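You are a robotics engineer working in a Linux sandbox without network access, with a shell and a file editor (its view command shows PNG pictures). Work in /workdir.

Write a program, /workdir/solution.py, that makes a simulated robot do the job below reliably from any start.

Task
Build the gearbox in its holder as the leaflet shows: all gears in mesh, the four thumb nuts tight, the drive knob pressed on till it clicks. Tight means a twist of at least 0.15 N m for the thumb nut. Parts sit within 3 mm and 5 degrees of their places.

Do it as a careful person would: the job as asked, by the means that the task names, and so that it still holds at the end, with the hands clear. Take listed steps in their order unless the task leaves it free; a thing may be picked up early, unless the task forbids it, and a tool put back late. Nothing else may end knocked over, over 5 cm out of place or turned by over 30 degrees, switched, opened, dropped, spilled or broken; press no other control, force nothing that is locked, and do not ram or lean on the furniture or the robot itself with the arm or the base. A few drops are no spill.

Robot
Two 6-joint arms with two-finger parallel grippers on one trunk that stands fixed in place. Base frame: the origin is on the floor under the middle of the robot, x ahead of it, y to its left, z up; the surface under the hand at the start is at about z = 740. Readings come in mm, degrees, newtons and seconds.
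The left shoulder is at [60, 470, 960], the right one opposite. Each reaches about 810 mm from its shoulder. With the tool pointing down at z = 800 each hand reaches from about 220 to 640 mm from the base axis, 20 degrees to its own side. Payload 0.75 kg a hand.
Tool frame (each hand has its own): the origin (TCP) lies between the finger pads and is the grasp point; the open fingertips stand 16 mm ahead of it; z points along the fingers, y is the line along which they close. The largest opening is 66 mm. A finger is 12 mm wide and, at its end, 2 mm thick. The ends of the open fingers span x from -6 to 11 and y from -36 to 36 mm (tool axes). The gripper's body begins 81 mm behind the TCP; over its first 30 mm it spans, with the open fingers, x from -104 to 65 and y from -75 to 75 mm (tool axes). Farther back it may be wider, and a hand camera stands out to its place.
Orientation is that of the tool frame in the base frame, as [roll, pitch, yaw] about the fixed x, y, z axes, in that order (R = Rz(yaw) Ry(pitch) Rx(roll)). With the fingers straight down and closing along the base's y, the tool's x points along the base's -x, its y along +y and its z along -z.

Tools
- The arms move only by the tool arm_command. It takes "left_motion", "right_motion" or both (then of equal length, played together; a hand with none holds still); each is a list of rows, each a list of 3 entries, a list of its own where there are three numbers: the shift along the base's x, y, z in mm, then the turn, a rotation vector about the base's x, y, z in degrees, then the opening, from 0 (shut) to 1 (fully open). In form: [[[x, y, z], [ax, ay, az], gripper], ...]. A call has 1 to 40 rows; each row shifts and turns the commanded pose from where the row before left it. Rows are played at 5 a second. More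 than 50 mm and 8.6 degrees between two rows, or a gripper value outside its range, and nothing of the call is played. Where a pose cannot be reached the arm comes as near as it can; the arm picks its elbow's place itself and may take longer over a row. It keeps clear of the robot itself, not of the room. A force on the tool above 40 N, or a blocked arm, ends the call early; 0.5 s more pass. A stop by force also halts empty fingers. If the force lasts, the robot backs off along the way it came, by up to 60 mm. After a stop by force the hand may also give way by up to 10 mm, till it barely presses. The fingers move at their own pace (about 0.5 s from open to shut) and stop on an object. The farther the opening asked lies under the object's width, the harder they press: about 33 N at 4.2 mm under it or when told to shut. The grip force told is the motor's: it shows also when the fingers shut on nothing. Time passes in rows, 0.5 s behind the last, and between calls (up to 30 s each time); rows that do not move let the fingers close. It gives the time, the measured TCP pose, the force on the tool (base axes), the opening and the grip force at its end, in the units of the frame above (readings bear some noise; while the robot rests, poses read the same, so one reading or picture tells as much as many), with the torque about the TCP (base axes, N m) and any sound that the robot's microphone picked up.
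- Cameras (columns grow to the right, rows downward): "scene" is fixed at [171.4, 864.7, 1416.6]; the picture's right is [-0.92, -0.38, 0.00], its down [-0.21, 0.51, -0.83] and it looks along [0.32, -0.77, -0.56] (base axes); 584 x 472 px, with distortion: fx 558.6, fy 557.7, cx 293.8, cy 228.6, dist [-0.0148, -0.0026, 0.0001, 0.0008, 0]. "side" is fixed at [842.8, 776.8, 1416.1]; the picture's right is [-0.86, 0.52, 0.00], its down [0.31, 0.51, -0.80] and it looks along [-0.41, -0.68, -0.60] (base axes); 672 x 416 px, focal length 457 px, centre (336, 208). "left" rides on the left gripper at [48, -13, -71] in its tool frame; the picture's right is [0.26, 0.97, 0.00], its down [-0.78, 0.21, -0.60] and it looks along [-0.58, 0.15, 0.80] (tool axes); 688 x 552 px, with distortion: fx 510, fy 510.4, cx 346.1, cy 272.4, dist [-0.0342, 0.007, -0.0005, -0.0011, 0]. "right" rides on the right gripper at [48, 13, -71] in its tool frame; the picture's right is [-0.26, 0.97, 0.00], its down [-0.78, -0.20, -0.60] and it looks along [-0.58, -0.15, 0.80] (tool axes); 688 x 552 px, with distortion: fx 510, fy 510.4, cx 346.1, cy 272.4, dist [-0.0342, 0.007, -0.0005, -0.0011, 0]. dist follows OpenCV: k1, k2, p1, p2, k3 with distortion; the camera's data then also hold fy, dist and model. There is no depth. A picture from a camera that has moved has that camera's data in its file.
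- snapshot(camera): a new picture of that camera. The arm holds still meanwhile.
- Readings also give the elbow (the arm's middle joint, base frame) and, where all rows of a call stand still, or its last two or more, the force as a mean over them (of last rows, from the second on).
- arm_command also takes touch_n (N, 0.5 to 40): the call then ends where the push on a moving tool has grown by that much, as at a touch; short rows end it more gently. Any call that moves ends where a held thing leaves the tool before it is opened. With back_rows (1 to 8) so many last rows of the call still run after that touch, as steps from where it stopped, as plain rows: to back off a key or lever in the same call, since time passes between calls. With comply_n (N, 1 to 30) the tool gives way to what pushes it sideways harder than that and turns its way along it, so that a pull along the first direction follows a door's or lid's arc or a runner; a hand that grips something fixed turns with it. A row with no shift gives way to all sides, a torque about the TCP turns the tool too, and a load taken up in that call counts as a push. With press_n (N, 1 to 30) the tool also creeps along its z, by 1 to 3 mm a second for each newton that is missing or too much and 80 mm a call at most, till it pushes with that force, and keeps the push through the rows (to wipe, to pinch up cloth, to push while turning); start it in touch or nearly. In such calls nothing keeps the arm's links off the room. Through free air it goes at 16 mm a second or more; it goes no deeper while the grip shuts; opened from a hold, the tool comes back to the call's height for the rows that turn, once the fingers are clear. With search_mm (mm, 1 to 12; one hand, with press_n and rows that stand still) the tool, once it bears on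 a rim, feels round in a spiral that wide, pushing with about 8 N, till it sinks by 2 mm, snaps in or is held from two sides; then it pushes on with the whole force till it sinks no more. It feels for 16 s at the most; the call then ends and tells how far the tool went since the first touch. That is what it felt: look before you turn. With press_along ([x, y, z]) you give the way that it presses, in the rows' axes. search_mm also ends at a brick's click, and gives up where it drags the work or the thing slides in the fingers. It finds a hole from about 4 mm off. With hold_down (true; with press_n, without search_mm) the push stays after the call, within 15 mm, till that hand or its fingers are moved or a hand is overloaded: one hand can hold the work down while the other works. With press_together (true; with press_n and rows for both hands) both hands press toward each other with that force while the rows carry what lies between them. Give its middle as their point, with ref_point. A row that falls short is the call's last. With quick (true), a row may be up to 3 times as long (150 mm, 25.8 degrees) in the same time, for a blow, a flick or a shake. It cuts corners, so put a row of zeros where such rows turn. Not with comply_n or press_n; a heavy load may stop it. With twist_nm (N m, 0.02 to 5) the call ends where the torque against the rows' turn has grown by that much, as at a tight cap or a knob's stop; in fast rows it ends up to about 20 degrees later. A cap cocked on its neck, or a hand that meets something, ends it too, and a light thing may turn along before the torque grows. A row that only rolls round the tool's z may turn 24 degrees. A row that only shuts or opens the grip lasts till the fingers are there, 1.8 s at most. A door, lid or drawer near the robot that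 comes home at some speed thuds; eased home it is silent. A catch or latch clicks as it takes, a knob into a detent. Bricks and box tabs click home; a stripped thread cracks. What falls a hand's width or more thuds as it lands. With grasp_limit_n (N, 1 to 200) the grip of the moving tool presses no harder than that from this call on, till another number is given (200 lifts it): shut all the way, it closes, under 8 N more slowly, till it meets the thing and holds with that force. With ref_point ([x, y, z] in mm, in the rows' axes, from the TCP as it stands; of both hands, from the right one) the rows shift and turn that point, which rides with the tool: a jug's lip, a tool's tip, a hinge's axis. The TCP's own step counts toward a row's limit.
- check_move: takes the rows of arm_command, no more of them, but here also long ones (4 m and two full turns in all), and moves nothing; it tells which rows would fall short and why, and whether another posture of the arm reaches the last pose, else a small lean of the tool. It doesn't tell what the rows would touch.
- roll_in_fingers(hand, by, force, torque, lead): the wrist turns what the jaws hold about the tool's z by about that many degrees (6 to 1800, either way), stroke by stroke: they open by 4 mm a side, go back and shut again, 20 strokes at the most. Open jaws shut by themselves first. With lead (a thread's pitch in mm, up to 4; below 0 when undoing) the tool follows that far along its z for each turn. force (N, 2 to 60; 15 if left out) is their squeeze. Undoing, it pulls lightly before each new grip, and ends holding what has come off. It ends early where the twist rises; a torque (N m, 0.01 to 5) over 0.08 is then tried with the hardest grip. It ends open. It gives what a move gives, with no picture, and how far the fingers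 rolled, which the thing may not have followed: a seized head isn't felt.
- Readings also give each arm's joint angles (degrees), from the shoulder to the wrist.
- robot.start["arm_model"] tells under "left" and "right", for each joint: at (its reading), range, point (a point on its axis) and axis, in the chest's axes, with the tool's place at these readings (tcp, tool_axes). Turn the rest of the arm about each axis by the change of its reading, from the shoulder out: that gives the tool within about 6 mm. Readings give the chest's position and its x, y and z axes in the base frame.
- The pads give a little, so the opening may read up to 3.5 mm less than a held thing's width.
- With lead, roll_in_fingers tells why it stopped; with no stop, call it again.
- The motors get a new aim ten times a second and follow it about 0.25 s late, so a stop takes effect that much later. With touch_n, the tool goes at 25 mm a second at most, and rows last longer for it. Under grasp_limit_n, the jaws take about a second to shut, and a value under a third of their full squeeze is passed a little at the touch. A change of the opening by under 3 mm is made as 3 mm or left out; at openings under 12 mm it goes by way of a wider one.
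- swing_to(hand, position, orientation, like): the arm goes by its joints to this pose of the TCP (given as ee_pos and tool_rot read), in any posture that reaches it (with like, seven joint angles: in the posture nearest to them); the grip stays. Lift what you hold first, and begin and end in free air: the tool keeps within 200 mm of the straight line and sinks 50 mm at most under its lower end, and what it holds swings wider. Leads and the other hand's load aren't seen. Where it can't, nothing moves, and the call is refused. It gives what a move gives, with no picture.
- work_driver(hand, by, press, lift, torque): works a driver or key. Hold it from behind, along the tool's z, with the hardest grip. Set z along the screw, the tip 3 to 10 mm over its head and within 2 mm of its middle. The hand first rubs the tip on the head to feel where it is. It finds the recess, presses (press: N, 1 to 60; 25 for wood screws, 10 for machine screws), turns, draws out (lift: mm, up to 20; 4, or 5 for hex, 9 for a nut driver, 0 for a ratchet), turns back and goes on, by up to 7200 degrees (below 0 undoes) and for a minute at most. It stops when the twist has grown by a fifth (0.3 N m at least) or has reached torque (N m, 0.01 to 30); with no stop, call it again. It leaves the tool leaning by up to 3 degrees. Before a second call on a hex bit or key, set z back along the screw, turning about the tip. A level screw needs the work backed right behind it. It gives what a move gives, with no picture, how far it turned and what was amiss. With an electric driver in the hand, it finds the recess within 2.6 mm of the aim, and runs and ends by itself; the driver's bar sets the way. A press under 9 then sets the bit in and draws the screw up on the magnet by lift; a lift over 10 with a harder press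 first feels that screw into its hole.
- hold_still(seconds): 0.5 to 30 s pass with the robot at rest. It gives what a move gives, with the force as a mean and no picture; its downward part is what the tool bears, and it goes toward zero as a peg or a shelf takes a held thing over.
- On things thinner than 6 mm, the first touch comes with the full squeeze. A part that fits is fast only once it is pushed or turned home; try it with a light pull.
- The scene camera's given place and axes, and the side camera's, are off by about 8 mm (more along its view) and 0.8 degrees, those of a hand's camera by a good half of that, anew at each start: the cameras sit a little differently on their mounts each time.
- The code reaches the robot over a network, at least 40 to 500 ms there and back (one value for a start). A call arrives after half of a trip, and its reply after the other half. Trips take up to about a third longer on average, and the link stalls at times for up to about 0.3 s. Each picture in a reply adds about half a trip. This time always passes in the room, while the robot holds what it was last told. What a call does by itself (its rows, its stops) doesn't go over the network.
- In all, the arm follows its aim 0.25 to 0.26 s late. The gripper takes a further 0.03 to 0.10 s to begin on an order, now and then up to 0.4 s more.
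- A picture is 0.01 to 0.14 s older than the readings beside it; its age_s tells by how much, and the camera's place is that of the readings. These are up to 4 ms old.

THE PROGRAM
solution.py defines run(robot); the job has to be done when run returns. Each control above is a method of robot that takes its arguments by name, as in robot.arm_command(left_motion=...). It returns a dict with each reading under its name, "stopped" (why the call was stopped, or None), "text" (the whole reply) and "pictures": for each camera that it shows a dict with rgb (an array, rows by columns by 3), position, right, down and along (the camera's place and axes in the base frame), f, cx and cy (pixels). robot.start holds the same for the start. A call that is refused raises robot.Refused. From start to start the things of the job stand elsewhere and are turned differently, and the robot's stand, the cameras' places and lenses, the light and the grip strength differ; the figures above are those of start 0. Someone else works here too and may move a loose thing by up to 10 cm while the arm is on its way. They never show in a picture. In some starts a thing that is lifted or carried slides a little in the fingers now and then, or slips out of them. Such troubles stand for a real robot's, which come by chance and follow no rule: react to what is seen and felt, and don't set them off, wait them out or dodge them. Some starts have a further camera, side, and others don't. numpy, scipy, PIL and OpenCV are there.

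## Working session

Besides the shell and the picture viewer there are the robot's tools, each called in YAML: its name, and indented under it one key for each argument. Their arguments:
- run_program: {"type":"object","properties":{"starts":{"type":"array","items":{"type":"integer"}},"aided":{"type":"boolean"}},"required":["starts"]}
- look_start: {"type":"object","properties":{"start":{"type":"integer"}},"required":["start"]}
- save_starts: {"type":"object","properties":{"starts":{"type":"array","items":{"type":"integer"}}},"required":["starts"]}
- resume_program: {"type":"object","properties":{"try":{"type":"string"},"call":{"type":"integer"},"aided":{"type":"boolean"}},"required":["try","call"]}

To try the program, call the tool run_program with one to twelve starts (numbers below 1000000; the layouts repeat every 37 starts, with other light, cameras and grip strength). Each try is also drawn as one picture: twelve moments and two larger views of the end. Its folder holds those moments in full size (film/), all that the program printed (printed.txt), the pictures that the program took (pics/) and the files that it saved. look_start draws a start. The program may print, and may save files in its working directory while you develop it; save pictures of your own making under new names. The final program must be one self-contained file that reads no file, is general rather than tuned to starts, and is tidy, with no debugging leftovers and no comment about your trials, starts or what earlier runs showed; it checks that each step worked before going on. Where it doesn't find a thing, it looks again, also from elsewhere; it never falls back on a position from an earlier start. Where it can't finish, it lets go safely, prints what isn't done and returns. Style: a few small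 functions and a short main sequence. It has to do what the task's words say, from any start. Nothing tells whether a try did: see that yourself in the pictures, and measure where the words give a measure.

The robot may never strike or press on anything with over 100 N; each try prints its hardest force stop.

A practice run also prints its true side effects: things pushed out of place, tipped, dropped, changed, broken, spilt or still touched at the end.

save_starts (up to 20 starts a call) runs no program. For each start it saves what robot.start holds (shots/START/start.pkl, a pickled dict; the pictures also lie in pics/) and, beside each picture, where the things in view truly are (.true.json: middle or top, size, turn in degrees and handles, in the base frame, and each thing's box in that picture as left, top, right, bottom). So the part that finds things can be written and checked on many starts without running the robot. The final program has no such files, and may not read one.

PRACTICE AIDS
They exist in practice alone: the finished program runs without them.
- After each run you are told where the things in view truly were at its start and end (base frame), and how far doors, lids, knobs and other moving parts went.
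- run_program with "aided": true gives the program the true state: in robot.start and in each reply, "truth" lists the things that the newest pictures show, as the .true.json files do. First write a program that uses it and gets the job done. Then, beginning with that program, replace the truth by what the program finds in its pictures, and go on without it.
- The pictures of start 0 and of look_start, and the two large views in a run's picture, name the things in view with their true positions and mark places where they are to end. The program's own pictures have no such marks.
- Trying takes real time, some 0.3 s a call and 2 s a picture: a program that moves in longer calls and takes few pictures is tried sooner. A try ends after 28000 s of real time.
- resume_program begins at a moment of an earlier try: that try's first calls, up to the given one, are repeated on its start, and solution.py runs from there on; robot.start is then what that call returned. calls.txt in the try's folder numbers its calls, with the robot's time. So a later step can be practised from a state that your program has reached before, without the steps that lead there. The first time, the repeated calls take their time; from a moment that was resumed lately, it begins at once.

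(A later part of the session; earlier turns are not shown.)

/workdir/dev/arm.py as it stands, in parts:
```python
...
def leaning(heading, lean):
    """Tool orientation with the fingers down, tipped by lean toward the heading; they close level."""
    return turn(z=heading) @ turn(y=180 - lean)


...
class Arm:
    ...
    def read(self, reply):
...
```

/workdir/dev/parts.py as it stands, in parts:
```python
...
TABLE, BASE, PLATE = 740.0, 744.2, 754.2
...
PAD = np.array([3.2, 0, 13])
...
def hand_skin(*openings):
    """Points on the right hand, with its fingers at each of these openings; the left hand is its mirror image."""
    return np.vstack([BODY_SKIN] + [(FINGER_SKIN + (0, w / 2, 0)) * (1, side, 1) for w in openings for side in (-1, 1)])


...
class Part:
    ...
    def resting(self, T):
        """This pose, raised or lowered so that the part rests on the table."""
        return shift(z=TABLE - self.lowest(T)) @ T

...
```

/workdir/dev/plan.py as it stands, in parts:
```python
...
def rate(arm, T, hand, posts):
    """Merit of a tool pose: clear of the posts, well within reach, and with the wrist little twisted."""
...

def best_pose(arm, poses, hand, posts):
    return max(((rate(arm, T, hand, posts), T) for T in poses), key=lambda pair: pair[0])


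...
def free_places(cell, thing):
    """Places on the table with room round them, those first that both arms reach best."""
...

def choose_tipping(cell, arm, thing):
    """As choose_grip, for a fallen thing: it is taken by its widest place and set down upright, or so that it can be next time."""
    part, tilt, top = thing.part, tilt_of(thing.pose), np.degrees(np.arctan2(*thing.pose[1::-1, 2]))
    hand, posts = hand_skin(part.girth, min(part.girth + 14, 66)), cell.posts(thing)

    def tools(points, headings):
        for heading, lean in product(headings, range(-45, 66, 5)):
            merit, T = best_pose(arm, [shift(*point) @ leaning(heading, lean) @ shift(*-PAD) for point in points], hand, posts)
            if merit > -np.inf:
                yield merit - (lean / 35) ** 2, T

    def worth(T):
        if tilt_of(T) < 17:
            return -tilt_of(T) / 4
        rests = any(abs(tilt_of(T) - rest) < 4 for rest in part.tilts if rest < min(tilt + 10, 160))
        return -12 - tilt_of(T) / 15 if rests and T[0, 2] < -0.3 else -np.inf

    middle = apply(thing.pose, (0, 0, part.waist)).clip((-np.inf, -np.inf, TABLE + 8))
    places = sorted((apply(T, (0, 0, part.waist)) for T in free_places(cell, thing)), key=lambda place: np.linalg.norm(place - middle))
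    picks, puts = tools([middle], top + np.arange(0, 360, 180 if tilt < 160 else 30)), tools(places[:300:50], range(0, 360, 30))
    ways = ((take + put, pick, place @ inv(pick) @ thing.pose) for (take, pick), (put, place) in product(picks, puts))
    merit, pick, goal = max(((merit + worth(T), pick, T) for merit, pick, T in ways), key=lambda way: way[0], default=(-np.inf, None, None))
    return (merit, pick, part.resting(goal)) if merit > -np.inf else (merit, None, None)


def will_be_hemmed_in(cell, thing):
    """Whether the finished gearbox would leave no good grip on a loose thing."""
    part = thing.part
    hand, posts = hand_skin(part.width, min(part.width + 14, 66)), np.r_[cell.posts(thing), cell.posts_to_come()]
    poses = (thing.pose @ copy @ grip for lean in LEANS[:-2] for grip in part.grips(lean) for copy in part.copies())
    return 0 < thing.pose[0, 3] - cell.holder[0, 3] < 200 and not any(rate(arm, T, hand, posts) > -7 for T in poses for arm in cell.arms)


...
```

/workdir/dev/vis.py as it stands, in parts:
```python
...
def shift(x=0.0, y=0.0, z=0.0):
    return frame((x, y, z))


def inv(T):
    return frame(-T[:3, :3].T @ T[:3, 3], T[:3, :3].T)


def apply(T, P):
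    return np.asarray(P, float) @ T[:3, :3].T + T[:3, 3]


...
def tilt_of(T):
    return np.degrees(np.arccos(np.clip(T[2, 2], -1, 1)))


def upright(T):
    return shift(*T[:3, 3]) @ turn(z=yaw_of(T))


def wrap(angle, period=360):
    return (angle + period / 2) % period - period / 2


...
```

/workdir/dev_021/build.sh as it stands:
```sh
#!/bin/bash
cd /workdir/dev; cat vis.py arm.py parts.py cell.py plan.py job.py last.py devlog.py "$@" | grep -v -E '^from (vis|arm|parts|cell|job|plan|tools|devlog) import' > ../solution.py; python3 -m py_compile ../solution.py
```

```bash
cd /workdir/dev; cat job.py
```

```text
from plan import *

IN_HAND, SEATED = (2, 0.8, 2, 1.5, 10, 6), (0.7, 0.7, 5, 0.7, 0.7, 10)
PIVOTS = ((0, 0), (0, 3), (0, -3), (4, 0), (-4, 0), (0, 7), (0, -7), (10, 0), (-10, 0), (20, 0), (-20, 0), (35, 0), (-35, 0))
TRIES, ASKEW, OVERSTRAINED = 16, 7, 6


def persist(action, *arguments):
    """Do something, and do it anew where it meets a setback."""
    for _ in range(2):
        try:
            return action(*arguments)
        except Setback as trouble:
            print(f'Trying again: {trouble}')
    return action(*arguments)


class Load:
    """A thing in a hand."""

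    def __init__(self, cell, arm, thing, held, width):
        self.cell, self.arm, self.thing, self.part, self.held, self.width = cell, arm, thing, thing.part, held, width

    @property
    def pose(self):
        return self.arm.pose @ self.held

    def tool_for(self, T):
        return T @ inv(self.held)

    def height(self, goal):
        return self.pose[2, 3] - goal[2, 3]

    def is_over(self, goal):
        return np.hypot(*(self.pose - goal)[:2, 3]) < (9 if self.part in GEARS else 5) and tilt_of(inv(goal) @ self.pose) < ASKEW

    def feel(self):
        self.thing.pose = upright(self.pose)
        if self.arm.width < 0.6 * self.width:
            self.cell.load = None
            self.arm.grip(self.width + 7)
            raise Setback('it is not in the fingers')

    def look(self):
        """See how the thing lies in the fingers now; gives the picture."""
        self.feel()
        view, prior = View(self.arm), inv(self.arm.mount) @ self.held
        pads = upright(inv(self.held) @ shift(*PAD) @ turn(y=-180))
        others = [view.fingers] + [(shape, inv(view.camera) @ T) for shape, T in self.cell.around(self.thing, self.pose)]
        guesses = [prior @ pads @ turn(y=pitch, z=yaw) @ inv(pads) for pitch, yaw in PIVOTS]
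        best, share = prior, 0
        for k in range(len(guesses) + 3):
            if k == len(PIVOTS):
                guesses += [T for _, T in view.search(self.part.shape, guesses, 40, others)] + 3 * [prior]
            T, matched, _ = view.fit(self.part.shape, guesses[k], IN_HAND, others, (10, 8, 6, 4, 3, 2, 2), prior, pads)
            matched -= 0.005 * tilt_of(inv(prior) @ T)
            if matched > share + 0.02:
                best, share = T, matched
            if share > (0.72 if k > 6 else 0.84):
                break
        say('  in hand', twist(inv(pads) @ inv(prior) @ best @ pads), 'share %.2f' % share, k, 'width', self.arm.width)  # dev
        LOG[-1].update(tag='held', fits=[(self.part.shape, best)])  # dev
        if share < 0.5:
            raise Setback('it cannot be made out in the fingers')
        self.held = self.arm.mount @ best
        return view

    def has_slid(self):
        """Whether the fingertips have crept up the thing so far that it is not held firmly."""
        return apply(inv(self.held), finger_corners(0, 1)[:4])[:, 2].min() > self.part.tips + 4

    def merit(self, T):
        """How well the hand can bring the thing to this pose."""
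        tool = self.tool_for(T)
        room, strain = room_for(self.arm, tool, hand_skin(self.width), self.cell.posts(self.thing, T)) + 1, self.arm.strain(tool)
        return -strain - 8 / min(room, 8) if room > 0 and strain < OVERSTRAINED else -np.inf

    def go(self, T, **options):
        self.arm.move(self.tool_for(T), **options)
        self.feel()

    def carry(self, T):
        self.cell.travel(self.arm, self.tool_for(T), hang=max(self.tool_for(U)[2, 3] - self.part.lowest(U) for U in (self.pose, T)))
        self.feel()

    def sink(self, goal, depth, guided):
        """One short step down toward the goal; gives whether it went freely."""
        before = self.height(goal)
        tool = self.tool_for(shift(z=before - depth) @ goal)
        free = self.arm.sink(depth, tool if guided and self.arm.strain(tool) < OVERSTRAINED else None)
        say('   sink %.1f' % depth, twist(inv(goal) @ self.pose), 'F %.1f' % self.arm.push, 'g' * guided)  # dev
        self.feel()
        return before - self.height(goal) > (0.25 if free else 0.55) * depth

    def wriggle(self, goal, radius):
        """Feel round the goal for the way in; gives whether it sank."""
        before = self.height(goal)
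        rocking = min(np.degrees(radius / self.part.lever), 12) if self.part.period else 0
        self.arm.spiral(self.tool_for(shift(z=before) @ goal), self.held[:3, 3], radius, rocking)
        say('   spiral %.1f' % radius, twist(inv(goal) @ self.pose), 'F %.1f' % self.arm.push)  # dev
        self.feel()
        if before - self.height(goal) > 0.9:  # or was it only pushed askew in the fingers?
            self.look()
        return before - self.height(goal) > 0.9

    def lower(self, goal, floor, guided=True):
        """Feel the way down till the thing is only floor above the goal, or till it sticks for good."""
        radii = [2.8, 2.2, 1.6]
        while self.height(goal) > floor + 1:
            free = self.sink(goal, np.clip(self.height(goal) - floor, 2.5, 6 if self.height(goal) > 25 else 4.5), guided)
            while not free:
                if self.height(goal) < floor + 1.6 or not radii:
                    return
                free = self.wriggle(goal, radii.pop())
                if not self.is_over(goal):
                    return

    def let_go(self):
        self.thing.pose, self.cell.load = upright(self.pose), None
        self.arm.grip(min(self.width + 7, 66))
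        self.arm.move(shift(z=30) @ self.arm.pose, speed=10, settle=False)

    def set_down(self, place):
        self.carry(shift(z=12) @ place)
        stops = 0
        while self.height(place) > 0.5 and stops < 2:
            stops += not self.sink(place, np.clip(self.height(place) + 0.5, 2.5, 4.5), True)
        self.let_go()


class Step:
    """How a part goes in. seats() gives the poses that will do. Heights above the seat: the entries, at which it has
    to fit the loose core and then the fixed casing; firm, below which it may be let go; and floor, where it is."""

    def __init__(self, part, seats, core=(), casing=(), firm=0.0, floor=1.5, finish=Load.let_go):
        self.part, self.seats, self.core, self.entries = part, seats, core, (*core, *casing)
        self.firm, self.floor, self.finish = firm, floor, finish

    def seats_near(self, T):
        """Each seat and how far it is turned from this pose, the nearest first."""
        seats = [seat @ copy for seat in self.seats() for copy in self.part.copies()]
        return sorted(((abs(wrap(yaw_of(seat) - yaw_of(T))), seat) for seat in seats), key=lambda pair: pair[0])


def see(cell, view, thing, guesses, reach, spread):
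    """The thing's pose if the picture shows it near one of the guesses, else None."""
    turns = (0, -8, 8) if thing.part.period else (0,)
    found = [view.match(thing.shape, [T @ turn(z=a) for a in turns], reach, spread, cell.around(thing, T)) for T in guesses]
    T, share, seen = max(found, key=lambda find: find[1] * (find[2] > 0.15))
    say('  see', thing.part.name, twist(inv(guesses[0]) @ T), 'share %.2f seen %.2f' % (share, seen))  # dev
    LOG[-1].update(tag='see'), LOG[-1].setdefault('fits', []).append((thing.shape, inv(view.camera) @ T))  # dev
    return T if share > 0.58 and seen > 0.15 else None


def look_again(cell, arm, thing):
    """Look at a loose thing from close by, and bring its pose up to date."""
    view = cell.watch(arm, apply(thing.pose, (0, 0, thing.part.height / 2)))
    if thing.has_fallen:
        T, share, _ = view.match_fallen(thing.part, [thing.pose], 24, thing.part.lowest(thing.pose), cell.around(thing, thing.pose))
        say('  see fallen', thing.part.name, twist(inv(thing.pose) @ T), 'share %.2f' % share)  # dev
        LOG[-1].update(tag='see'), LOG[-1].setdefault('fits', []).append((thing.shape, inv(view.camera) @ T))  # dev
        T = T if share > 0.5 else None
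    else:
        T = see(cell, view, thing, [thing.pose], 24, STANDING)
    if T is None or abs(T[2, 3] - thing.pose[2, 3]) > 5:
        raise Setback('it is not where it was')
    thing.pose = T if thing.has_fallen else upright(T)


def grasp(cell, arm, thing, pick, width):
    """Come down on a thing, shut the fingers on it where it has this width, and lift it a little."""
    if pick is None:
        raise Setback('there is no room to grip it')
    say('  grip', arm.name, 'lean %.0f swing %.0f' % (180 - tilt_of(pick), arm.swing(pick)), thing.pose[:3, 3], 'tilt %.0f' % tilt_of(thing.pose))  # dev
    pads = apply(inv(thing.pose) @ pick, PAD)
    middle = pads * (0, 0, 1) if thing.part in SMALL else pads
    opening = min(width + 14 + 2 * np.linalg.norm(pads - middle), 66)
    cell.travel(arm, shift(z=apply(thing.pose, thing.part.shape.points)[:, 2].max() + 18 - apply(pick, PAD)[2]) @ pick, opening=opening)
    arm.line_up(pick, PAD, 10, 1.3)
    for short in (3, 0):
        if arm.pose[2, 3] - pick[2, 3] > 1 + 1.5 * short:
            arm.sink(arm.pose[2, 3] - pick[2, 3] - short)
    say('  at pick', twist(inv(pick) @ arm.pose), 'F %.1f' % arm.push)  # dev
    arm.grip(0, grasp_limit_n=200)
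    if not 0.6 * width < arm.width < width + 3:
        arm.grip(opening)
        raise Setback('the fingers do not close on it')
    held = inv(arm.pose) @ thing.pose
    cell.load = load = Load(cell, arm, thing, shift(y=-apply(held, middle)[1]) @ held, width)
    arm.move(shift(z=30) @ arm.pose, speed=8)
    return load


def take(cell, arm, thing, goals):
    """Pick a loose thing up in a grip that suits the goals; gives the load and the goal that it suits."""
    look_again(cell, arm, thing)
    if thing.has_fallen:
        _, pick, goal = choose_tipping(cell, arm, thing)
        say('  tip', '%.1f' % _, goal is not None and (goal[:3, 3], 'to tilt %.0f' % tilt_of(goal), 'put lean %.0f swing %.0f' % (180 - tilt_of(goal @ inv(thing.pose) @ pick), arm.swing(goal @ inv(thing.pose) @ pick))))  # dev
        return grasp(cell, arm, thing, pick, thing.part.girth), goal
    _, pick, goal = choose_grip(cell, arm, thing, goals)
    say('  merit %.1f' % _)  # dev
    load = grasp(cell, arm, thing, pick, thing.part.width)
    load.look()
    inject(load)  # dev
    return load, goal


def enter(load, step, goal, error):
    """Bring the load down from above its first entry; gives whether it got firmly in."""
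    for entry in step.entries:
        target = error @ (load.cell.on_core(goal) if entry in step.core else goal)
        load.arm.line_up(load.tool_for(shift(z=entry - 0.5) @ target), load.held[:3, 3], load.part.lever, 0.5)
        load.sink(target, load.height(target) - entry - 0.5, False)
        load.lower(target, max(entry - 4, step.floor), guided=False)
        if load.height(target) > max(entry - 2.3, step.firm) or not load.is_over(target):
            return False
    load.lower(error @ goal, step.floor)
    return load.height(error @ goal) < step.firm and load.is_over(error @ goal)


def insert(load, step, goal):
    """Carry the load over its seat and lower it in, looking again and starting anew where it sticks."""
    def seat():
        merit, T = max(((min(load.merit(shift(z=z) @ T) for z in (step.floor, above)) - angle / 12, T)
                        for angle, T in step.seats_near(goal) if angle < 50), key=lambda pair: pair[0])
        if merit == -np.inf or load.has_slid():
            raise Setback('it lies badly in the fingers')
        return T

    above = step.entries[0] + 13
    load.carry(shift(z=above) @ seat())
    load.arm.heard.clear()
    for tries, twist_by in enumerate((0, 0, 8, -8)):
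        error = load.cell.register(load.look(), CORE_STIRRED if tries else CORE_AT_REST)
        goal = seat()
        if enter(load, step, goal @ turn(z=twist_by * (load.part in GEARS)), error):
            return step.finish(load)
        say('  stuck at %.1f' % load.height(goal))  # dev
        load.go(shift(z=above - load.height(goal)) @ load.pose, speed=5)
    raise Setback('it does not go in')


def is_seated(cell, arm, thing, step):
    """Look whether the thing sits in its seat; where it sits higher, its pose is noted."""
    seat = step.seats_near(thing.pose)[0][1]
    for swing in (0, 30):
        view = cell.watch(arm, apply(seat, (0, 0, thing.part.height / 2)), swing=swing)
        T = see(cell, view, thing, [shift(z=z) @ seat for z in (0, 2, 6, 11, 16, 21, *step.entries)], 12, SEATED)
        if T is not None:
            T = see(cell, view, thing, [upright(view.onto_axis(T, seat))], 2, SEATED)
        if T is not None and np.hypot(*(T - seat)[:2, 3]) < 5:
            thing.pose, thing.built = upright(T), T[2, 3] - seat[2, 3] < (4 if thing.part.radius < 20 else 2.5)
            if thing.built:
                thing.pose = upright(view.settle(T, seat))
                take_in(cell, thing, seat)
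                cell.register(view)
            return thing.built
    seek(cell, arm, thing)
    return False


def take_in(cell, thing, seat):
    """Make a seated thing part of what is known of the gearbox."""
    thing.pose[2, 3] = seat[2, 3]
    if thing.part in (RING, COVER):
        cell.casing.add(thing.shape, seat[2, 3] - PLATE)
    elif thing.part in (OUTPUT, MIDDLE, SUN):
        cell.core, thing.shape = thing, shaft_shape(32) if thing.part is SUN else carrier_shape(thing.part.posts[0, 3])
    elif thing.part is PLANET:
        count = sum(other.built and other.part is PLANET for other in cell.things)
        cell.core.shape = carrier_shape(cell.core.part.posts[0, 3], (count - 1) % 3 + 1)


def seek(cell, arm, thing):
    """Look for a thing that is not where it was: round that place first, then all over the table."""
    cell.things = [other for other in cell.things if other is not thing]
    for distance, swing in ((260, 0), (330, 30), (330, -30)):
        cell.find([cell.watch(arm, np.r_[thing.pose[:2, 3], TABLE], distance, swing)])
        if not cell.missing(thing.part):
            return
    find_all(cell)


def find_all(cell):
    for swing in (0, 7, -7):
        if any(cell.find(cell.sweep(arm, swing)) for arm in cell.arms):
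            return


def put_away(cell):
    """Set down on a free place of the table whatever a hand holds; gives whether there was something."""
    load = cell.load
    if load:
        load.feel()
        with suppress(Setback):
            load.look()
        hand, posts = hand_skin(load.width, min(load.width + 7, 66)), cell.posts(load.thing)
        for attitude in (upright(load.pose), load.pose):
            places = [load.part.resting(place @ turn(z=a) @ frame(rot=attitude[:3, :3]))
                      for place in free_places(cell, load.thing)[:240:4] for a in range(-90, 91, 30)]
            merit, tool = best_pose(load.arm, map(load.tool_for, places), hand, posts)
            if merit > -np.inf:
                break
        load.set_down(tool @ load.held)
    return bool(load)


def next_pick(cell, step):
    """Arm, thing and goals for the next pick, and whether these are its seats rather than a place on the table."""
    for thing in cell.things:
        if thing.has_fallen:
            return max(cell.arms, key=lambda arm: choose_tipping(cell, arm, thing)[0]), thing, [], False
    loose = [thing for thing in cell.things if thing.part is step.part and not thing.built]
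    if not loose:
        raise Unfinished(f'no {step.part.name} can be found')
    astray = [thing for thing in loose if cell.is_over_gearbox(thing.pose)]
    seats = [shift(z=step.floor) @ seat for seat in step.seats()]
    arm, thing, goals = not astray and choose_clearing(cell) or choose_way(cell, astray or loose, seats)
    return arm, thing, goals, goals is seats


def install(cell, step):
    """Build one part in, and try anew where something goes amiss."""
    for _ in range(TRIES):
        arm, thing, goals, direct = next_pick(cell, step)
        try:
            load, goal = take(cell, arm, thing, goals)
            if direct:
                insert(load, step, goal)
                thing.built = step.part is KNOB
            else:
                load.set_down(goal)
        except Setback as trouble:
            print(f'{thing.part.name}: {trouble}')
            budget(cell)  # dev
            if persist(put_away, cell) and direct:
                cell.register(persist(cell.watch, arm, apply(cell.holder, (0, 0, 45))))
        if not direct or not cell.is_over_gearbox(thing.pose):
            persist(seek, cell, arm, thing)
        elif thing.built or persist(is_seated, cell, arm, thing, step):
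            mark(cell, step.part.name + ' %d' % sum(t.built and t.part is step.part for t in cell.things))  # dev
            return thing
        else:  # dev
            say('== not seated'); budget(cell)  # dev
    raise Unfinished(f'the {step.part.name} would not go in')


def planet_seat(cell, k):
    """Pose of a planet on a pin of the carrier, with its teeth in the ring's gaps."""
    x, y, z = apply(inv(cell.holder) @ cell.core.pose, (*PINS[k], cell.core.part.posts[0, 3]))
    angle = np.degrees(np.arctan2(y, x))
    return cell.holder @ turn(z=angle) @ shift(*PINS[0], z) @ turn(z=15 - 3 * angle)


def sun_seats(cell, rise):
    """Poses of a gear amid the carrier's planets, with its teeth in their gaps."""
    T = inv(cell.holder) @ cell.core.pose
    z = T[2, 3] + cell.core.part.posts[0, 3] + rise
    return [cell.holder @ shift(z=z) @ turn(z=4 * yaw_of(T) + a) for a in range(0, 120, 30)]


def survey(cell):
    """Find the holder, learn the arms' errors on it, and find the parts."""
    for arm in cell.arms:
        cell.park(arm)
    for swing in (0, 7, -7):
        views = [view for arm in cell.arms for view in cell.sweep(arm, swing)]
        cell.holder, cell.sightings = cell.spot_holder(views), []
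        if cell.holder is not None and all(cell.calibrate(arm) or cell.calibrate(arm) for arm in cell.arms[::-1]):
            say(len(cell.sightings), twist(cell.holder), np.linalg.norm(cell.adjust(), axis=1).max())  # dev
            if not cell.find(views):
                say('missing', len(cell.things))  # dev
                find_all(cell)
            say(*[(t.part.name[:3], t.pose[:2, 3].round().astype(int).tolist()) for t in cell.things])  # dev
            mark(cell, 'survey')  # dev
            cell.surveyed = True
            return
    raise Unfinished('the holder cannot be made out')
```

```bash
cd /workdir/dev; cat last.py devlog.py w6.py exp19.py
```

```text
from job import *

NUT_FREE, NUT_NEARLY_HOME, KNOB_HOME, PITCH = 82.2, 77.3, 91, 1.0
TIGHT = np.array([0.14, 0.2, 0.3])
CROSSWISE = STUDS[[0, 2, 1, 3]]


def row_angle(T):
    """How far a row may turn the hand round an upright axis: the more it leans, the less."""
    return min(20, 5 / max(np.hypot(*T[:2, 2]), 0.01))


def about(axis, angle):
    return shift(*axis) @ turn(z=angle) @ shift(*-axis)


def turn_nut(arm, axis, by, **options):
    """Turn what the hand holds clockwise round the upright through axis, bearing down a little; gives whether it got there."""
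    start, n = arm.pose, int(by / row_angle(arm.pose)) + 1
    poses = [about(axis, -a) @ shift(z=-PITCH * a / 360) @ start for a in by * np.arange(1, n + 1) / n]
    with suppress(Setback):
        arm.play(arm.aims_along(poses, push=3)[0], quick=True, **options)
    say('  turned %d' % by, twist(inv(poses[-1]) @ arm.pose), 'z %.1f' % (apply(arm.pose, PAD)[2] - PLATE), 'w', arm.width, arm.reply[arm.name + '_grip_force'], arm.reply[arm.name + '_contact_force'], arm.moment, 'felt %.2f' % twist_felt(arm), 't', arm.reply['time'])  # dev
    return not arm.reply['stopped'] and np.linalg.norm(apply(arm.pose, PAD) - apply(poses[-1], PAD)) < 4


def twist_felt(arm):
    """The twist (N m) against a clockwise turn, less what the wrist's own friction adds at this lean."""
    return arm.moment[2] - 0.03 - 0.15 * (1 - arm.pose[2, 2] ** 2)


def start_thread(load):
    """Give a nut that sits on the tip of its stud a first turn, and let go."""
    arm, axis = load.arm, load.pose[:3, 3]
    hand, posts = hand_skin(NUT.width, NUT.width + 7), load.cell.posts(load.thing, load.pose)
    room = next((a for a in range(10, 240, 10) if rate(arm, about(axis, -a) @ arm.pose, hand, posts) < -20), 240)
    turn_nut(arm, axis, max(room - 10, 20))
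    load.let_go()


class Stroke:
    """The poses in which one arm turns a nut, from the first grip to the last."""

    def __init__(self, cell, nut, stud):
        self.cell, self.nut, self.axis = cell, nut, apply(cell.holder, (*stud, 0))
        hand, posts = hand_skin(NUT.width, NUT.width + 14), cell.posts(nut, nut.pose)
        ways = [(*best_stroke(arm, [shift(*self.axis + (0, 0, NUT_NEARLY_HOME)) @ copy @ NUT.grips(lean)[0] for copy in NUT.copies()],
                              hand, posts), lean, arm) for arm in cell.arms for lean in LEANS]
        merit, self.poses, lean, self.arm = max(ways, key=lambda way: way[0] + len(way[1]) / 3 - way[2] / 12)
        if merit == -np.inf:
            raise Unfinished('no hand can turn a thumb nut')
        self.angle = 10 * len(self.poses) - 10
        say('  strokes', self.arm.name, 'merit %.1f' % merit, lean, self.angle)  # dev

    @property
    def level(self):
        return self.nut.pose[2, 3] - PLATE

    @property
    def first(self):
        return shift(z=self.level - NUT_NEARLY_HOME) @ self.poses[0]

    def do(self, work):
        """Come to the nut, work on it, and leave it with open fingers."""
        self.cell.use(self.arm)
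        self.cell.travel(self.arm, shift(z=24) @ self.first, opening=NUT.width + 14)
        try:
            self.come()
            self.look()
            work(self)
        finally:
            self.arm.grip(NUT.width + 14)
            self.arm.move(shift(z=30) @ self.arm.pose, speed=10, settle=False)

    def look(self):
        """See how far down the nut is."""
        guesses = [shift(*self.axis[:2], self.nut.pose[2, 3] + z) for z in (0, 3, -3)]
        T = see(self.cell, View(self.arm), self.nut, guesses, 12, SEATED)
        if T is None:
            raise Setback('it is not on its stud')
        self.nut.pose = shift(*self.axis[:2], T[2, 3])
        say('  nut at %.2f' % self.level, twist(inv(self.first) @ self.arm.pose))  # dev

    def grip(self, force):
        self.arm.grip(0, grasp_limit_n=force)
        if not 0.8 * NUT.width < self.arm.width < 1.2 * NUT.width:
            raise Setback('the fingers do not close on it')

    def go_back(self):
        """Open the fingers and take them back to the first grip."""
        arm = self.arm
        arm.grip(NUT.width + 14)
        arm.anchor()
        back = wrap(heading_of(self.first) - heading_of(arm.pose) - 150) + 150
        angles = np.linspace(-back, 0, int(abs(back) / (1.2 * row_angle(arm.pose))) + 2)[1:]
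        aims = arm.aims_along([about(self.axis, a) @ self.first for a in angles])[0]
        arm.play(aims + aims[-1:], quick=True)
        self.come()

    def come(self):
        for _ in range(3):
            if np.linalg.norm(apply(self.arm.pose, PAD) - apply(self.first, PAD)) > 3.5:
                self.arm.move(self.first, speed=6)


def run_down(stroke):
    """Spin a nut down till it is just short of the cover."""
    idle = 0
    while stroke.level > NUT_NEARLY_HOME + 0.15:
        before, turned, smooth = stroke.level, 0, True
        while smooth and turned < 500 and stroke.level > NUT_NEARLY_HOME + 0.1:
            by = min(stroke.angle, 360 * (stroke.level - NUT_NEARLY_HOME) / PITCH)
            stroke.grip(15)
            smooth, turned = turn_nut(stroke.arm, stroke.axis, by, twist_nm=0.2), turned + by
            stroke.nut.pose[2, 3] -= PITCH * by / 360 * smooth
            stroke.go_back()
        stroke.look()
        idle = idle + 1 if before - stroke.level < 0.3 else 0
        if idle and stroke.level < NUT_NEARLY_HOME + 1:
            return
        if idle > 2:
            raise Setback('it does not run down its thread')


def tighten(stroke):
    """Turn a nut on in short steps till the wrist has felt again and again that it is tight."""
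    tight, turned = 0, 0
    while turned < 1200:
        stroke.grip(200)
        for _ in range(stroke.angle // 20):
            smooth, turned = turn_nut(stroke.arm, stroke.axis, 20), turned + 20
            tight += np.sum(twist_felt(stroke.arm) > TIGHT)
            if tight >= 5 or not smooth:
                break
        stroke.go_back()
        if tight >= 5:
            stroke.look()
            if stroke.level < NUT_NEARLY_HOME + 0.3:
                return
            tight = 0
    raise Unfinished('a thumb nut does not get tight')


def has_clicked(arm):
    return any('snap' in sound or 'click' in sound for sound in arm.heard)


def press_home(load):
    """Push the knob down its shaft, harder and harder, till it clicks; then let go."""
    arm = load.arm
    for push in 3 * (10, 16, 21, 25, 29, 33, 0):
        if has_clicked(arm):
            return load.let_go()
        with suppress(Setback):
            if push:
                arm.sink(1.5, push=push)
            else:
                arm.grip(KNOB.width + 7)
                arm.move(load.tool_for(shift(*load.cell.core.pose[:2, 3], PLATE + KNOB_HOME + 1) @ turn(z=yaw_of(load.pose))), speed=5)
                arm.grip(0)
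        say('  press', push, twist(inv(load.cell.holder) @ load.pose), arm.reply[arm.name + '_contact_force'], arm.width)  # dev
    load.let_go()
    raise Unfinished('the drive knob does not click home')


def at(cell, z, place=(0, 0)):
    """The seat at this height over the base plate."""
    return lambda: [cell.holder @ shift(*place, z)]


def handy(seats):
    """Those seats of a carrier in which no pin stands on the far side, where a hand could hardly reach it."""
    return [seat for seat in seats if abs(wrap(yaw_of(seat) - 60, 120)) < 22]


def stack(cell):
    """The leaflet's steps up to the nuts, in their order."""
    outputs = handy(cell.holder @ shift(z=-8.6) @ turn(z=a) for a in range(0, 120, 15))
    planets = [Step(PLANET, lambda k=k: [planet_seat(cell, k)], core=[19.5], firm=14.5) for k in range(3)]
    return [Step(OUTPUT, lambda: outputs, casing=[8.6], firm=3.5, floor=1),
            Step(RING, at(cell, 0), casing=[STUD_TOP], firm=STUD_TOP - 6), *planets,
            Step(MIDDLE, lambda: handy(sun_seats(cell, 1)), core=[20.1, 11.1], firm=7),
            Step(RING, at(cell, 30), casing=[STUD_TOP - 30], firm=STUD_TOP - 36), *planets,
            Step(SUN, lambda: sun_seats(cell, 0), core=[21.1, 12.1], firm=8),
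            Step(COVER, at(cell, 60), core=[SHAFT_TOP - 60], casing=[STUD_TOP - 60], firm=18),
            Step(BEARING, at(cell, 79), core=[SHAFT_TOP - 79], firm=12, floor=5)]


def screw_on(cell, stud):
    """Put a nut on a stud and spin it down; where it drops off again, begin anew."""
    step = Step(NUT, at(cell, NUT_FREE, stud), casing=[STUD_TOP - NUT_FREE], firm=1.3, floor=-0.8, finish=start_thread)
    nut = install(cell, step)
    for _ in range(4):
        stroke = Stroke(cell, nut, stud)
        try:
            stroke.do(run_down)
            return stroke
        except Setback as trouble:
            print(f'{NUT.name}: {trouble}')
            if not persist(is_seated, cell, stroke.arm, nut, step):
                nut = install(cell, step)
    raise Unfinished('a thumb nut does not run down its thread')


def fasten(cell):
    """Spin all four nuts down, tighten them crosswise, and go over them once more."""
    nuts = [screw_on(cell, stud).nut for stud in CROSSWISE]
    mark(cell, 'down')  # dev
    for nut, stud in 2 * list(zip(nuts, CROSSWISE))[::-1]:
        persist(Stroke(cell, nut, stud).do, tighten)
        mark(cell, 'tight %d %d' % tuple(np.sign(stud)))  # dev


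def withdraw(cell):
    """Set down what is held, let go, and take both hands clear."""
    with suppress(Setback):
        persist(put_away, cell)
    for arm in cell.arms:
        with suppress(Setback):
            if arm.name == cell.busy:
                arm.grip(min(arm.width + 7, 66))
                persist(cell.park, arm)


def run(robot):
    robot = Counted(robot)  # dev
    cell = Cell(robot)
    try:
        persist(survey, cell)
        for step in stack(cell):
            install(cell, step)
        fasten(cell)
        install(cell, Step(KNOB, at(cell, KNOB_HOME), core=[SHAFT_TOP - KNOB_HOME], firm=4.5, floor=0.5, finish=press_home))
        print('The gearbox is built.')
    except (Unfinished, Setback) as trouble:
        print(f'Not done: {trouble}.')
    finally:  # dev
        dump(cell)  # dev
    withdraw(cell)
    print('== end', SETBACKS[0], 'setbacks;', [k for k in MARKS if 'setb' not in k][-1])  # dev
import pickle, time, os
LOG, TAG, CALLS, TRACE, SETBACKS = [], [''], [0], [], [0, 6]
_look = Arm.look
def _logged(self):
    d = _look(self)
    LOG.append(dict(tag=TAG[0], cam=self.name, pic={**d, 'rgb': cv2.imencode('.jpg', np.ascontiguousarray(d['rgb']), [1, 97, cv2.IMWRITE_JPEG_SAMPLING_FACTOR, cv2.IMWRITE_JPEG_SAMPLING_FACTOR_444])[1]}, q=self.q.copy(), width=self.width, time=self.reply.get('time'), call=CALLS[0]))
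    say(f'  [pic {len(LOG) - 1} call {CALLS[0]} t {self.reply["time"]:.0f}]')
    return d
Arm.look = _logged
import builtins
_OUT = []
def say(*a):
    if not _OUT: _OUT.append(open('log.txt', 'w'))
    builtins.print(*a, file=_OUT[0], flush=True)
def print(*a, **k):
    say(*a); builtins.print(*a, **k)
np.set_printoptions(suppress=True, precision=2, linewidth=170)
class Counted:
    def __init__(self, robot): self._r = robot
    def __getattr__(self, k):
        v = getattr(self._r, k)
        if k in ('start', 'Refused'): return v
        def call(*a, **kw):
            CALLS[0] += 1
            r = v(*a, **kw)
            if k != 'snapshot':
                TRACE.append((CALLS[0], k, kw, {a: b for a, b in r.items() if a not in ('pictures', 'truth', 'text')}))
                odd = [l for l in r['text'].split('\n') if not l.startswith(('time', 'left', 'right', 'chest', 'stops so far'))]
                if odd: say('  !!', CALLS[0], odd, [a for a in r if not a.startswith(('time', 'left', 'right', 'chest', 'text', 'stopped'))])
            return r
        return call
def budget(c):
    SETBACKS[0] += 1; mark(c, 'setback %d' % SETBACKS[0])
    if SETBACKS[0] > SETBACKS[1]: raise Unfinished('dev budget')
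def state(c):
    return pickle.dumps(dict(holder=c.holder, stand=c.stand, busy=c.busy, things=[(t.part.name, t.pose, t.built) for t in c.things], calls=CALLS[0],
        arms=[{k: v for k, v in a.__dict__.items() if k != 'robot'} for a in c.arms], load=c.load and (c.load.arm.name, c.things.index(c.load.thing), c.load.held, c.load.width)))
MARKS = {}
def mark(c, name):
    MARKS[name] = state(c); say(f'== {name}: call {CALLS[0]} t {max(a.reply["time"] for a in c.arms):.0f} cpu {time.process_time():.0f} real {time.time() - T0:.0f}')
    pickle.dump(MARKS, open('marks.pkl', 'wb'))
T0 = time.time()
def restore(robot, run, name):
    s = pickle.loads(pickle.load(open(f'/workdir/runs/{run}/marks.pkl', 'rb'))[name])
    c = Cell.__new__(Cell); c.holder, c.stand, c.sightings, c.things, c.arms = s['holder'], s['stand'], [], [], []
    c.busy, c.casing, c.core, c.load, c.unseen, c.surveyed = s.get('busy'), plate_shape(), None, None, 0, True
    for n, T, b in s['things']: c.things.append(Thing(next(p for p in PARTS if p.name == n), T))
    for t, (n, T, b) in sorted(zip(c.things, s['things']), key=lambda p: p[0].pose[2, 3] + 3 * (p[0].part in (SUN, MIDDLE))):
        if b:
            t.built = True
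            take_in(c, t, c.holder @ shift(z=30 * round((T[2, 3] - PLATE) / 30)) if t.part in (RING, COVER) else T)
    for d in s['arms']:
        a = Arm.__new__(Arm); a.__dict__.update(d); a.robot = robot; c.arms.append(a)
        a.heard = []
        if 'leads' not in d:
            a.leads, a.doubts = LEADS.copy(), np.array([np.diag(spread ** 2) for spread in LEAD_SPREAD])
            a.read(robot.start if robot and a.name + '_ee_pos' in robot.start else a.reply); a.anchored = False
    for a in c.arms:
        if not hasattr(a, 'command'): a.command, a.anchored = a.motor_pose(a.at_ease()), False
    if s.get('load'): c.load = Load(c, c.arms[s['load'][0] == 'right'], c.things[s['load'][1]], s['load'][2], (s['load'] + (c.things[s['load'][1]].part.width,))[3])
    CALLS[0] = s['calls']
    return c
def dump(c, **more):
    log = [{**l, 'fits': [(sh.__dict__, T) for sh, T in l.get('fits', [])]} for l in LOG]
    pickle.dump(dict(log=log, trace=TRACE, holder=c.holder, cal={a.name: a.errors for a in c.arms}, leads={a.name: a.leads for a in c.arms}, **more), open('log.pkl', 'wb'))
def inject(load): pass
import sys; sys.argv=sys.argv[:1]+['[]']+sys.argv[1:]
exec(open('sim.py').read().replace("__name__=='__main__'","0"))
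rng=np.random.default_rng(int(sys.argv[2]))
for k in range(int(sys.argv[3])):
    s=int(rng.integers(37)); c=make(s,1); part=[OUTPUT,MIDDLE,SUN,PLANET,NUT,KNOB][k%6]
    th=[t for t in c.things if t.part is part]; th=th[rng.integers(len(th))]
    tilt=rng.choice([t for t in part.tilts if t<180 or part not in CARRIERS])
    for _ in range(100):
        p=th.pose[:2,3]+rng.normal(size=2)*30; old=c.things; c.things=[t for t in old if t is not th]; ok=c.is_free(p,part.radius+12) and p[0]>270; c.things=old
        if ok: break
    th.pose=part.resting(shift(*p,TABLE)@turn(z=rng.uniform(0,360))@turn(y=tilt)@turn(z=rng.uniform(0,360))); out=f'{s} {part.name[:4]} {p.round()} t{tilt} top {np.degrees(np.arctan2(th.pose[1,2],th.pose[0,2])):.0f}'; t0=time.time()
    for i in range(4):
        (m,pick,goal),arm=max(((choose_tipping(c,a,th),a) for a in c.arms),key=lambda w:w[0][0])
        if pick is None: out+=' FAIL'; break
        put=goal@inv(th.pose)@pick; sg=lambda T:np.sign(-T[2,0])*(180-tilt_of(T))
        out+=f' | {arm.name[0]} {m:.0f} lean {sg(pick):.0f}/{sg(put):.0f} sw {arm.swing(pick):.0f}/{arm.swing(put):.0f} -> t{tilt_of(goal):.0f} d{np.linalg.norm((goal-th.pose)[:2,3]):.0f} path {max(arm.strain(U) for U in arm.path(shift(z=140)@pick,shift(z=140)@put,35)):.0f}'
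        th.pose=goal
        if not th.has_fallen: break
    print(out,'%.0fs'%(time.time()-t0),flush=True)


def run(robot):
    """let parts fall from a lift and look at how they lie"""
    robot = Counted(robot); cell = Cell(robot); rng = np.random.default_rng(int(abs(robot.start['left_ee_pos'][1] * 10))); notes = []
    try:
        persist(survey, cell)
        for part in (OUTPUT, MIDDLE, SUN, NUT, PLANET, KNOB, BEARING, NUT, PLANET, COVER, RING, PLANET):
            try:
                things = [t for t in cell.things if t.part is part and not hasattr(t, 'dropped')]
                if not things: continue
                thing = things[rng.integers(len(things))]; thing.dropped = True
                goals = [shift(*thing.pose[:2, 3], TABLE) @ turn(z=yaw_of(thing.pose))]
                merit, arm = max(((choose_grip(cell, arm, thing, goals)[0], arm) for arm in cell.arms), key=lambda p: p[0])
                if merit < -25: continue
                load, goal = take(cell, arm, thing, goals)
                h = rng.choice([45, 100, 100]); lean = rng.uniform(0, 15)
                arm.move(shift(z=h - 30) @ arm.pose @ turn(y=lean), speed=25); cell.load = None
                point = np.r_[load.pose[:2, 3], TABLE + 10]
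                with suppress(Setback): arm.grip(part.width + 3)
                thing.pose = goal; first = len(LOG)
                for distance, swing in ((330, 0), (240, -35), (240, 35)):
                    cell.watch(arm, point, distance, swing); LOG[-1]['tag'] = 'drop ' + part.name
                notes.append((part.name, first, point, h, lean))
                say('== drop', part.name, first, point, h, lean)
            except Setback as e:
                say('skipped', e)
                with suppress(Setback): persist(put_away, cell)
        for arm in cell.arms:
            n = len(LOG); cell.sweep(arm)
            for l in LOG[n:]: l['tag'] = 'sweep'
    except (Unfinished, Setback) as trouble:
        print(f'Not done: {trouble}.')
    finally:
        dump(cell, notes=notes)
    withdraw(cell)
```

```bash
cd /workdir/dev; cat > e32.py <<'EOF'
import re
s=open('plan.py').read()
a=s.index('def choose_tipping'); b=s.index('def will_be_hemmed_in')
new='''def choose_tipping(cell, arm, thing):
    """As choose_grip, for a fallen thing: it is taken by its widest place and set down upright, or so that it can be next time."""
    part = thing.part
    hand, posts = hand_skin(part.girth, min(part.girth + 14, 66)), cell.posts(thing)

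    def tools(poses, headings):
        points = [apply(T, (0, 0, part.waist)).clip((-np.inf, -np.inf, TABLE + 8)) for T in poses]
        for heading, lean in product(headings, range(-45, 66, 5)):
            merit, T = best_pose(arm, [shift(*point) @ leaning(heading, lean) @ shift(*-PAD) for point in points], hand, posts)
            if merit > -np.inf:
                yield merit - (lean / 35) ** 2, T

    def ways(pose):
        picks = tools([pose], top_of(pose) + np.arange(0, 360, 180 if tilt_of(pose) < 160 else 30))
        return [(take + put, pick, place @ inv(pick) @ pose) for take, pick in picks for put, place in puts]

    def righting(ways):
        return best_of((merit - tilt_of(T) / 4, pick, T) for merit, pick, T in ways if tilt_of(T) < 17)

    places = free_places(cell, thing)
    puts = list(tools(places[:90:30] + sorted(places, key=lambda T: np.linalg.norm((T - thing.pose)[:2, 3]))[:300:50], range(0, 360, 30)))
    first = ways(thing.pose)
    best = righting(first)
    for rest, top in product(part.tilts, range(0, 360, 30)):
        merit, pick, T = best_of(way for way in first if abs(tilt_of(way[2]) - rest) < 4 and abs(wrap(top_of(way[2]) - top)) < 15)
        if rest < 160 and merit - 15 > best[0]:
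            best = best_of([best, (min(merit, max(righting(ways(part.resting(T)))[0], -60 - rest)) - 15, pick, T)])
    return best if best[1] is None else (*best[:2], part.resting(best[2]))


'''
s=s[:a]+new+s[b:]
s=s.replace('''def best_pose(arm, poses, hand, posts):
    return max(((rate(arm, T, hand, posts), T) for T in poses), key=lambda pair: pair[0])
''','''def best_of(ways):
    """The way with the highest merit, which is its first entry."""
    return max(ways, key=lambda way: way[0], default=(-np.inf, None, None))


def best_pose(arm, poses, hand, posts):
    return best_of((rate(arm, T, hand, posts), T) for T in poses)
''')
open('plan.py','w').write(s)
s=open('vis.py').read()
s=s.replace('''def upright(T):''','''def top_of(T):
    """The heading toward which a pose is tilted."""
    return np.degrees(np.arctan2(T[1, 2], T[0, 2]))


def upright(T):''')
open('vis.py','w').write(s)
EOF
python3 e32.py; ./build.sh; (timeout 280 python3 w6.py 1 24 > o1.txt &  timeout 280 python3 w6.py 2 24 > o2.txt; wait); cat o1.txt o2.txt
```

```text
17 outp [386. 331.] t124 top -18 | l -21 lean -30/45 sw 4/-31 -> t49 d317 path 0 | r -5 lean 35/-15 sw 31/-4 -> t1 d251 path 0 11s
32 midd [458. 409.] t55 top -162 | l -5 lean 10/-45 sw 28/-14 -> t0 d49 path inf 4s
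32 sun  [659. 492.] t104 top -76 | l -30 lean -30/-30 sw 102/58 -> t104 d324 path 3 | l -12 lean 60/-45 sw 60/27 -> t1 d8 path 0 10s
27 plan [ 500. -120.] t120 top 73 | r -24 lean 5/35 sw 34/-77 -> t90 d207 path 0 | r -9 lean -45/45 sw -75/30 -> t0 d391 path 1 13s
0 thum [296. 257.] t90 top -165 | l -16 lean 30/-45 sw 59/37 -> t15 d113 path 0 5s
10 driv [ 483. -189.] t180 top -136 | r -23 lean 50/-40 sw 41/43 -> t90 d148 path 0 | r -8 lean 50/-40 sw 45/-47 -> t0 d8 path 0 17s
5 outp [452. 277.] t48 top -170 | l -5 lean 25/-25 sw 38/-3 -> t2 d59 path 0 5s
22 midd [655. 133.] t55 top -147 FAIL 2s
2 sun  [570. 291.] t104 top -176 | l -24 lean 5/5 sw 24/43 -> t104 d75 path 0 | l -12 lean 60/-45 sw 44/102 -> t1 d9 path 1 9s
2 plan [606. 103.] t120 top 69 FAIL 3s
30 thum [632.  35.] t90 top -50 | l -28 lean 50/50 sw -13/78 -> t90 d254 path 1 | l -12 lean -25/55 sw 76/-60 -> t10 d201 path 0 11s
11 driv [ 464. -302.] t90 top -128 | r -9 lean 35/-45 sw 31/0 -> t10 d62 path inf 3s
15 outp [573. 142.] t124 top -130 FAIL 1s
36 midd [480. 345.] t125 top -38 | l -21 lean -30/40 sw -20/-44 -> t55 d24 path 0 | l -5 lean -30/25 sw -42/-10 -> t0 d322 path 0 9s
21 sun  [318.  26.] t104 top -29 | r -18 lean 45/-45 sw 90/69 -> t14 d138 path 1 5s
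21 plan [ 303. -264.] t180 top 135 | r -23 lean -40/50 sw 34/43 -> t90 d174 path 0 | r -8 lean -40/50 sw 42/43 -> t0 d9 path 0 24s
1 thum [495. 161.] t180 top 94 | l -25 lean 50/-40 sw -51/-41 -> t90 d174 path 0 | l -10 lean 40/-45 sw -43/-41 -> t5 d5 path 0 10s
6 driv [ 497. -315.] t180 top -99 | r -23 lean 55/-35 sw 63/36 -> t90 d275 path 0 | r -8 lean 45/-45 sw 38/-52 -> t0 d12 path 0 13s
3 outp [544. 225.] t48 top -68 | l -7 lean 0/45 sw -40/-30 -> t3 d315 path 0 3s
15 midd [682.  -1.] t125 top 26 FAIL 1s
20 sun  [337.  40.] t104 top 46 | l -15 lean -35/55 sw 101/27 -> t14 d156 path 1 7s
2 plan [274. -14.] t120 top -83 | r -25 lean 20/-10 sw 32/-42 -> t90 d207 path 0 | r -9 lean 45/-45 sw -43/-80 -> t0 d191 path 0 15s
24 thum [371. -27.] t90 top 106 | l -11 lean 40/-45 sw -16/-78 -> t5 d184 path 0 6s
29 driv [ 618. -194.] t90 top 141 | r -8 lean 50/-40 sw -67/-10 -> t0 d255 path 0 3s
30 outp [286. 155.] t48 top 33 | l -7 lean -25/25 sw 84/-2 -> t2 d324 path 0 6s
30 midd [443. 205.] t125 top 99 | l -16 lean 65/-45 sw -49/-26 -> t15 d71 path 0 5s
11 sun  [ 397. -163.] t104 top -119 | r -25 lean 0/0 sw 19/-60 -> t104 d125 path 0 | r -11 lean 55/-40 sw -61/-41 -> t9 d131 path 0 8s
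20 plan [281. 156.] t120 top 141 | l -24 lean 5/-25 sw 16/48 -> t90 d51 path 0 | l -10 lean 45/-40 sw 50/47 -> t5 d7 path 0 9s
12 thum [330. 368.] t180 top 115 | l -27 lean -45/45 sw -73/83 -> t90 d14 path 0 | l -11 lean -30/55 sw 79/-40 -> t5 d285 path 0 12s
18 driv [ 310. -166.] t90 top -42 | r -9 lean 45/-45 sw 91/12 -> t0 d24 path 0 6s
17 outp [367. 330.] t48 top -174 | l -8 lean 30/-20 sw 32/-3 -> t2 d14 path 0 3s
31 midd [544. 280.] t55 top -139 | l -7 lean 20/-35 sw 65/-19 -> t0 d189 path 0 5s
31 sun  [628. 171.] t104 top 122 | l -27 lean 25/25 sw -31/31 -> t104 d349 path 0 | r -13 lean 50/-45 sw -89/-33 -> t9 d212 path 0 9s
2 plan [ 363. -200.] t90 top 164 | r -20 lean -25/55 sw 121/38 -> t10 d248 path 0 5s
3 thum [560. -70.] t180 top -147 | r -23 lean 50/-40 sw 25/-53 -> t90 d219 path 1 | r -8 lean 45/-45 sw -55/36 -> t0 d37 path 0 9s
29 driv [ 531. -148.] t90 top 65 | r -23 lean 10/10 sw 30/122 -> t90 d215 path 0 | r -8 lean 50/-40 sw -59/-10 -> t0 d181 path 0 8s
5 outp [430. 276.] t48 top 36 | l -6 lean -30/20 sw 60/-1 -> t2 d178 path 0 5s
19 midd [550. 292.] t55 top -23 | l -18 lean 20/65 sw -3/106 -> t10 d225 path 0 3s
2 sun  [612. 292.] t104 top -13 | l -26 lean 10/10 sw 5/80 -> t104 d99 path 0 | l -11 lean -45/55 sw 79/45 -> t4 d63 path 0 8s
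21 plan [ 378. -242.] t180 top 107 | r -24 lean -35/55 sw -19/56 -> t90 d9 path 0 | r -9 lean -35/55 sw 53/57 -> t0 d6 path 0 25s
9 thum [ 341. -137.] t90 top -62 | r -10 lean 45/-45 sw 70/68 -> t0 d6 path 0 5s
0 driv [ 432. -223.] t180 top 115 | r -23 lean 45/-45 sw -40/-62 -> t90 d19 path 0 | r -8 lean 50/-40 sw -64/13 -> t0 d120 path inf 14s
2 outp [292. 190.] t124 top 76 | l -22 lean 40/-35 sw -57/-46 -> t49 d47 path 0 | l -6 lean 25/-25 sw -47/-16 -> t1 d246 path 1 13s
14 midd [484. 288.] t125 top 21 | l -21 lean -30/40 sw 42/-37 -> t55 d16 path 0 | l -6 lean -20/35 sw -36/-39 -> t0 d270 path 0 12s
11 sun  [ 416. -167.] t104 top 23 | r -25 lean 0/0 sw -17/-135 -> t104 d195 path 0 | r -11 lean 50/-45 sw 46/-73 -> t9 d10 path 0 10s
3 plan [ 362. -223.] t90 top -74 | r -22 lean 30/-45 sw 68/-39 -> t15 d16 path 0 6s
24 thum [456. -29.] t180 top 92 | r -24 lean 45/-45 sw 44/-65 -> t90 d188 path 0 | r -9 lean 45/-45 sw -68/3 -> t0 d114 path 0 14s
1 driv [382. -82.] t90 top -63 | r -8 lean 55/-35 sw 69/-25 -> t0 d215 path 0 5s
```

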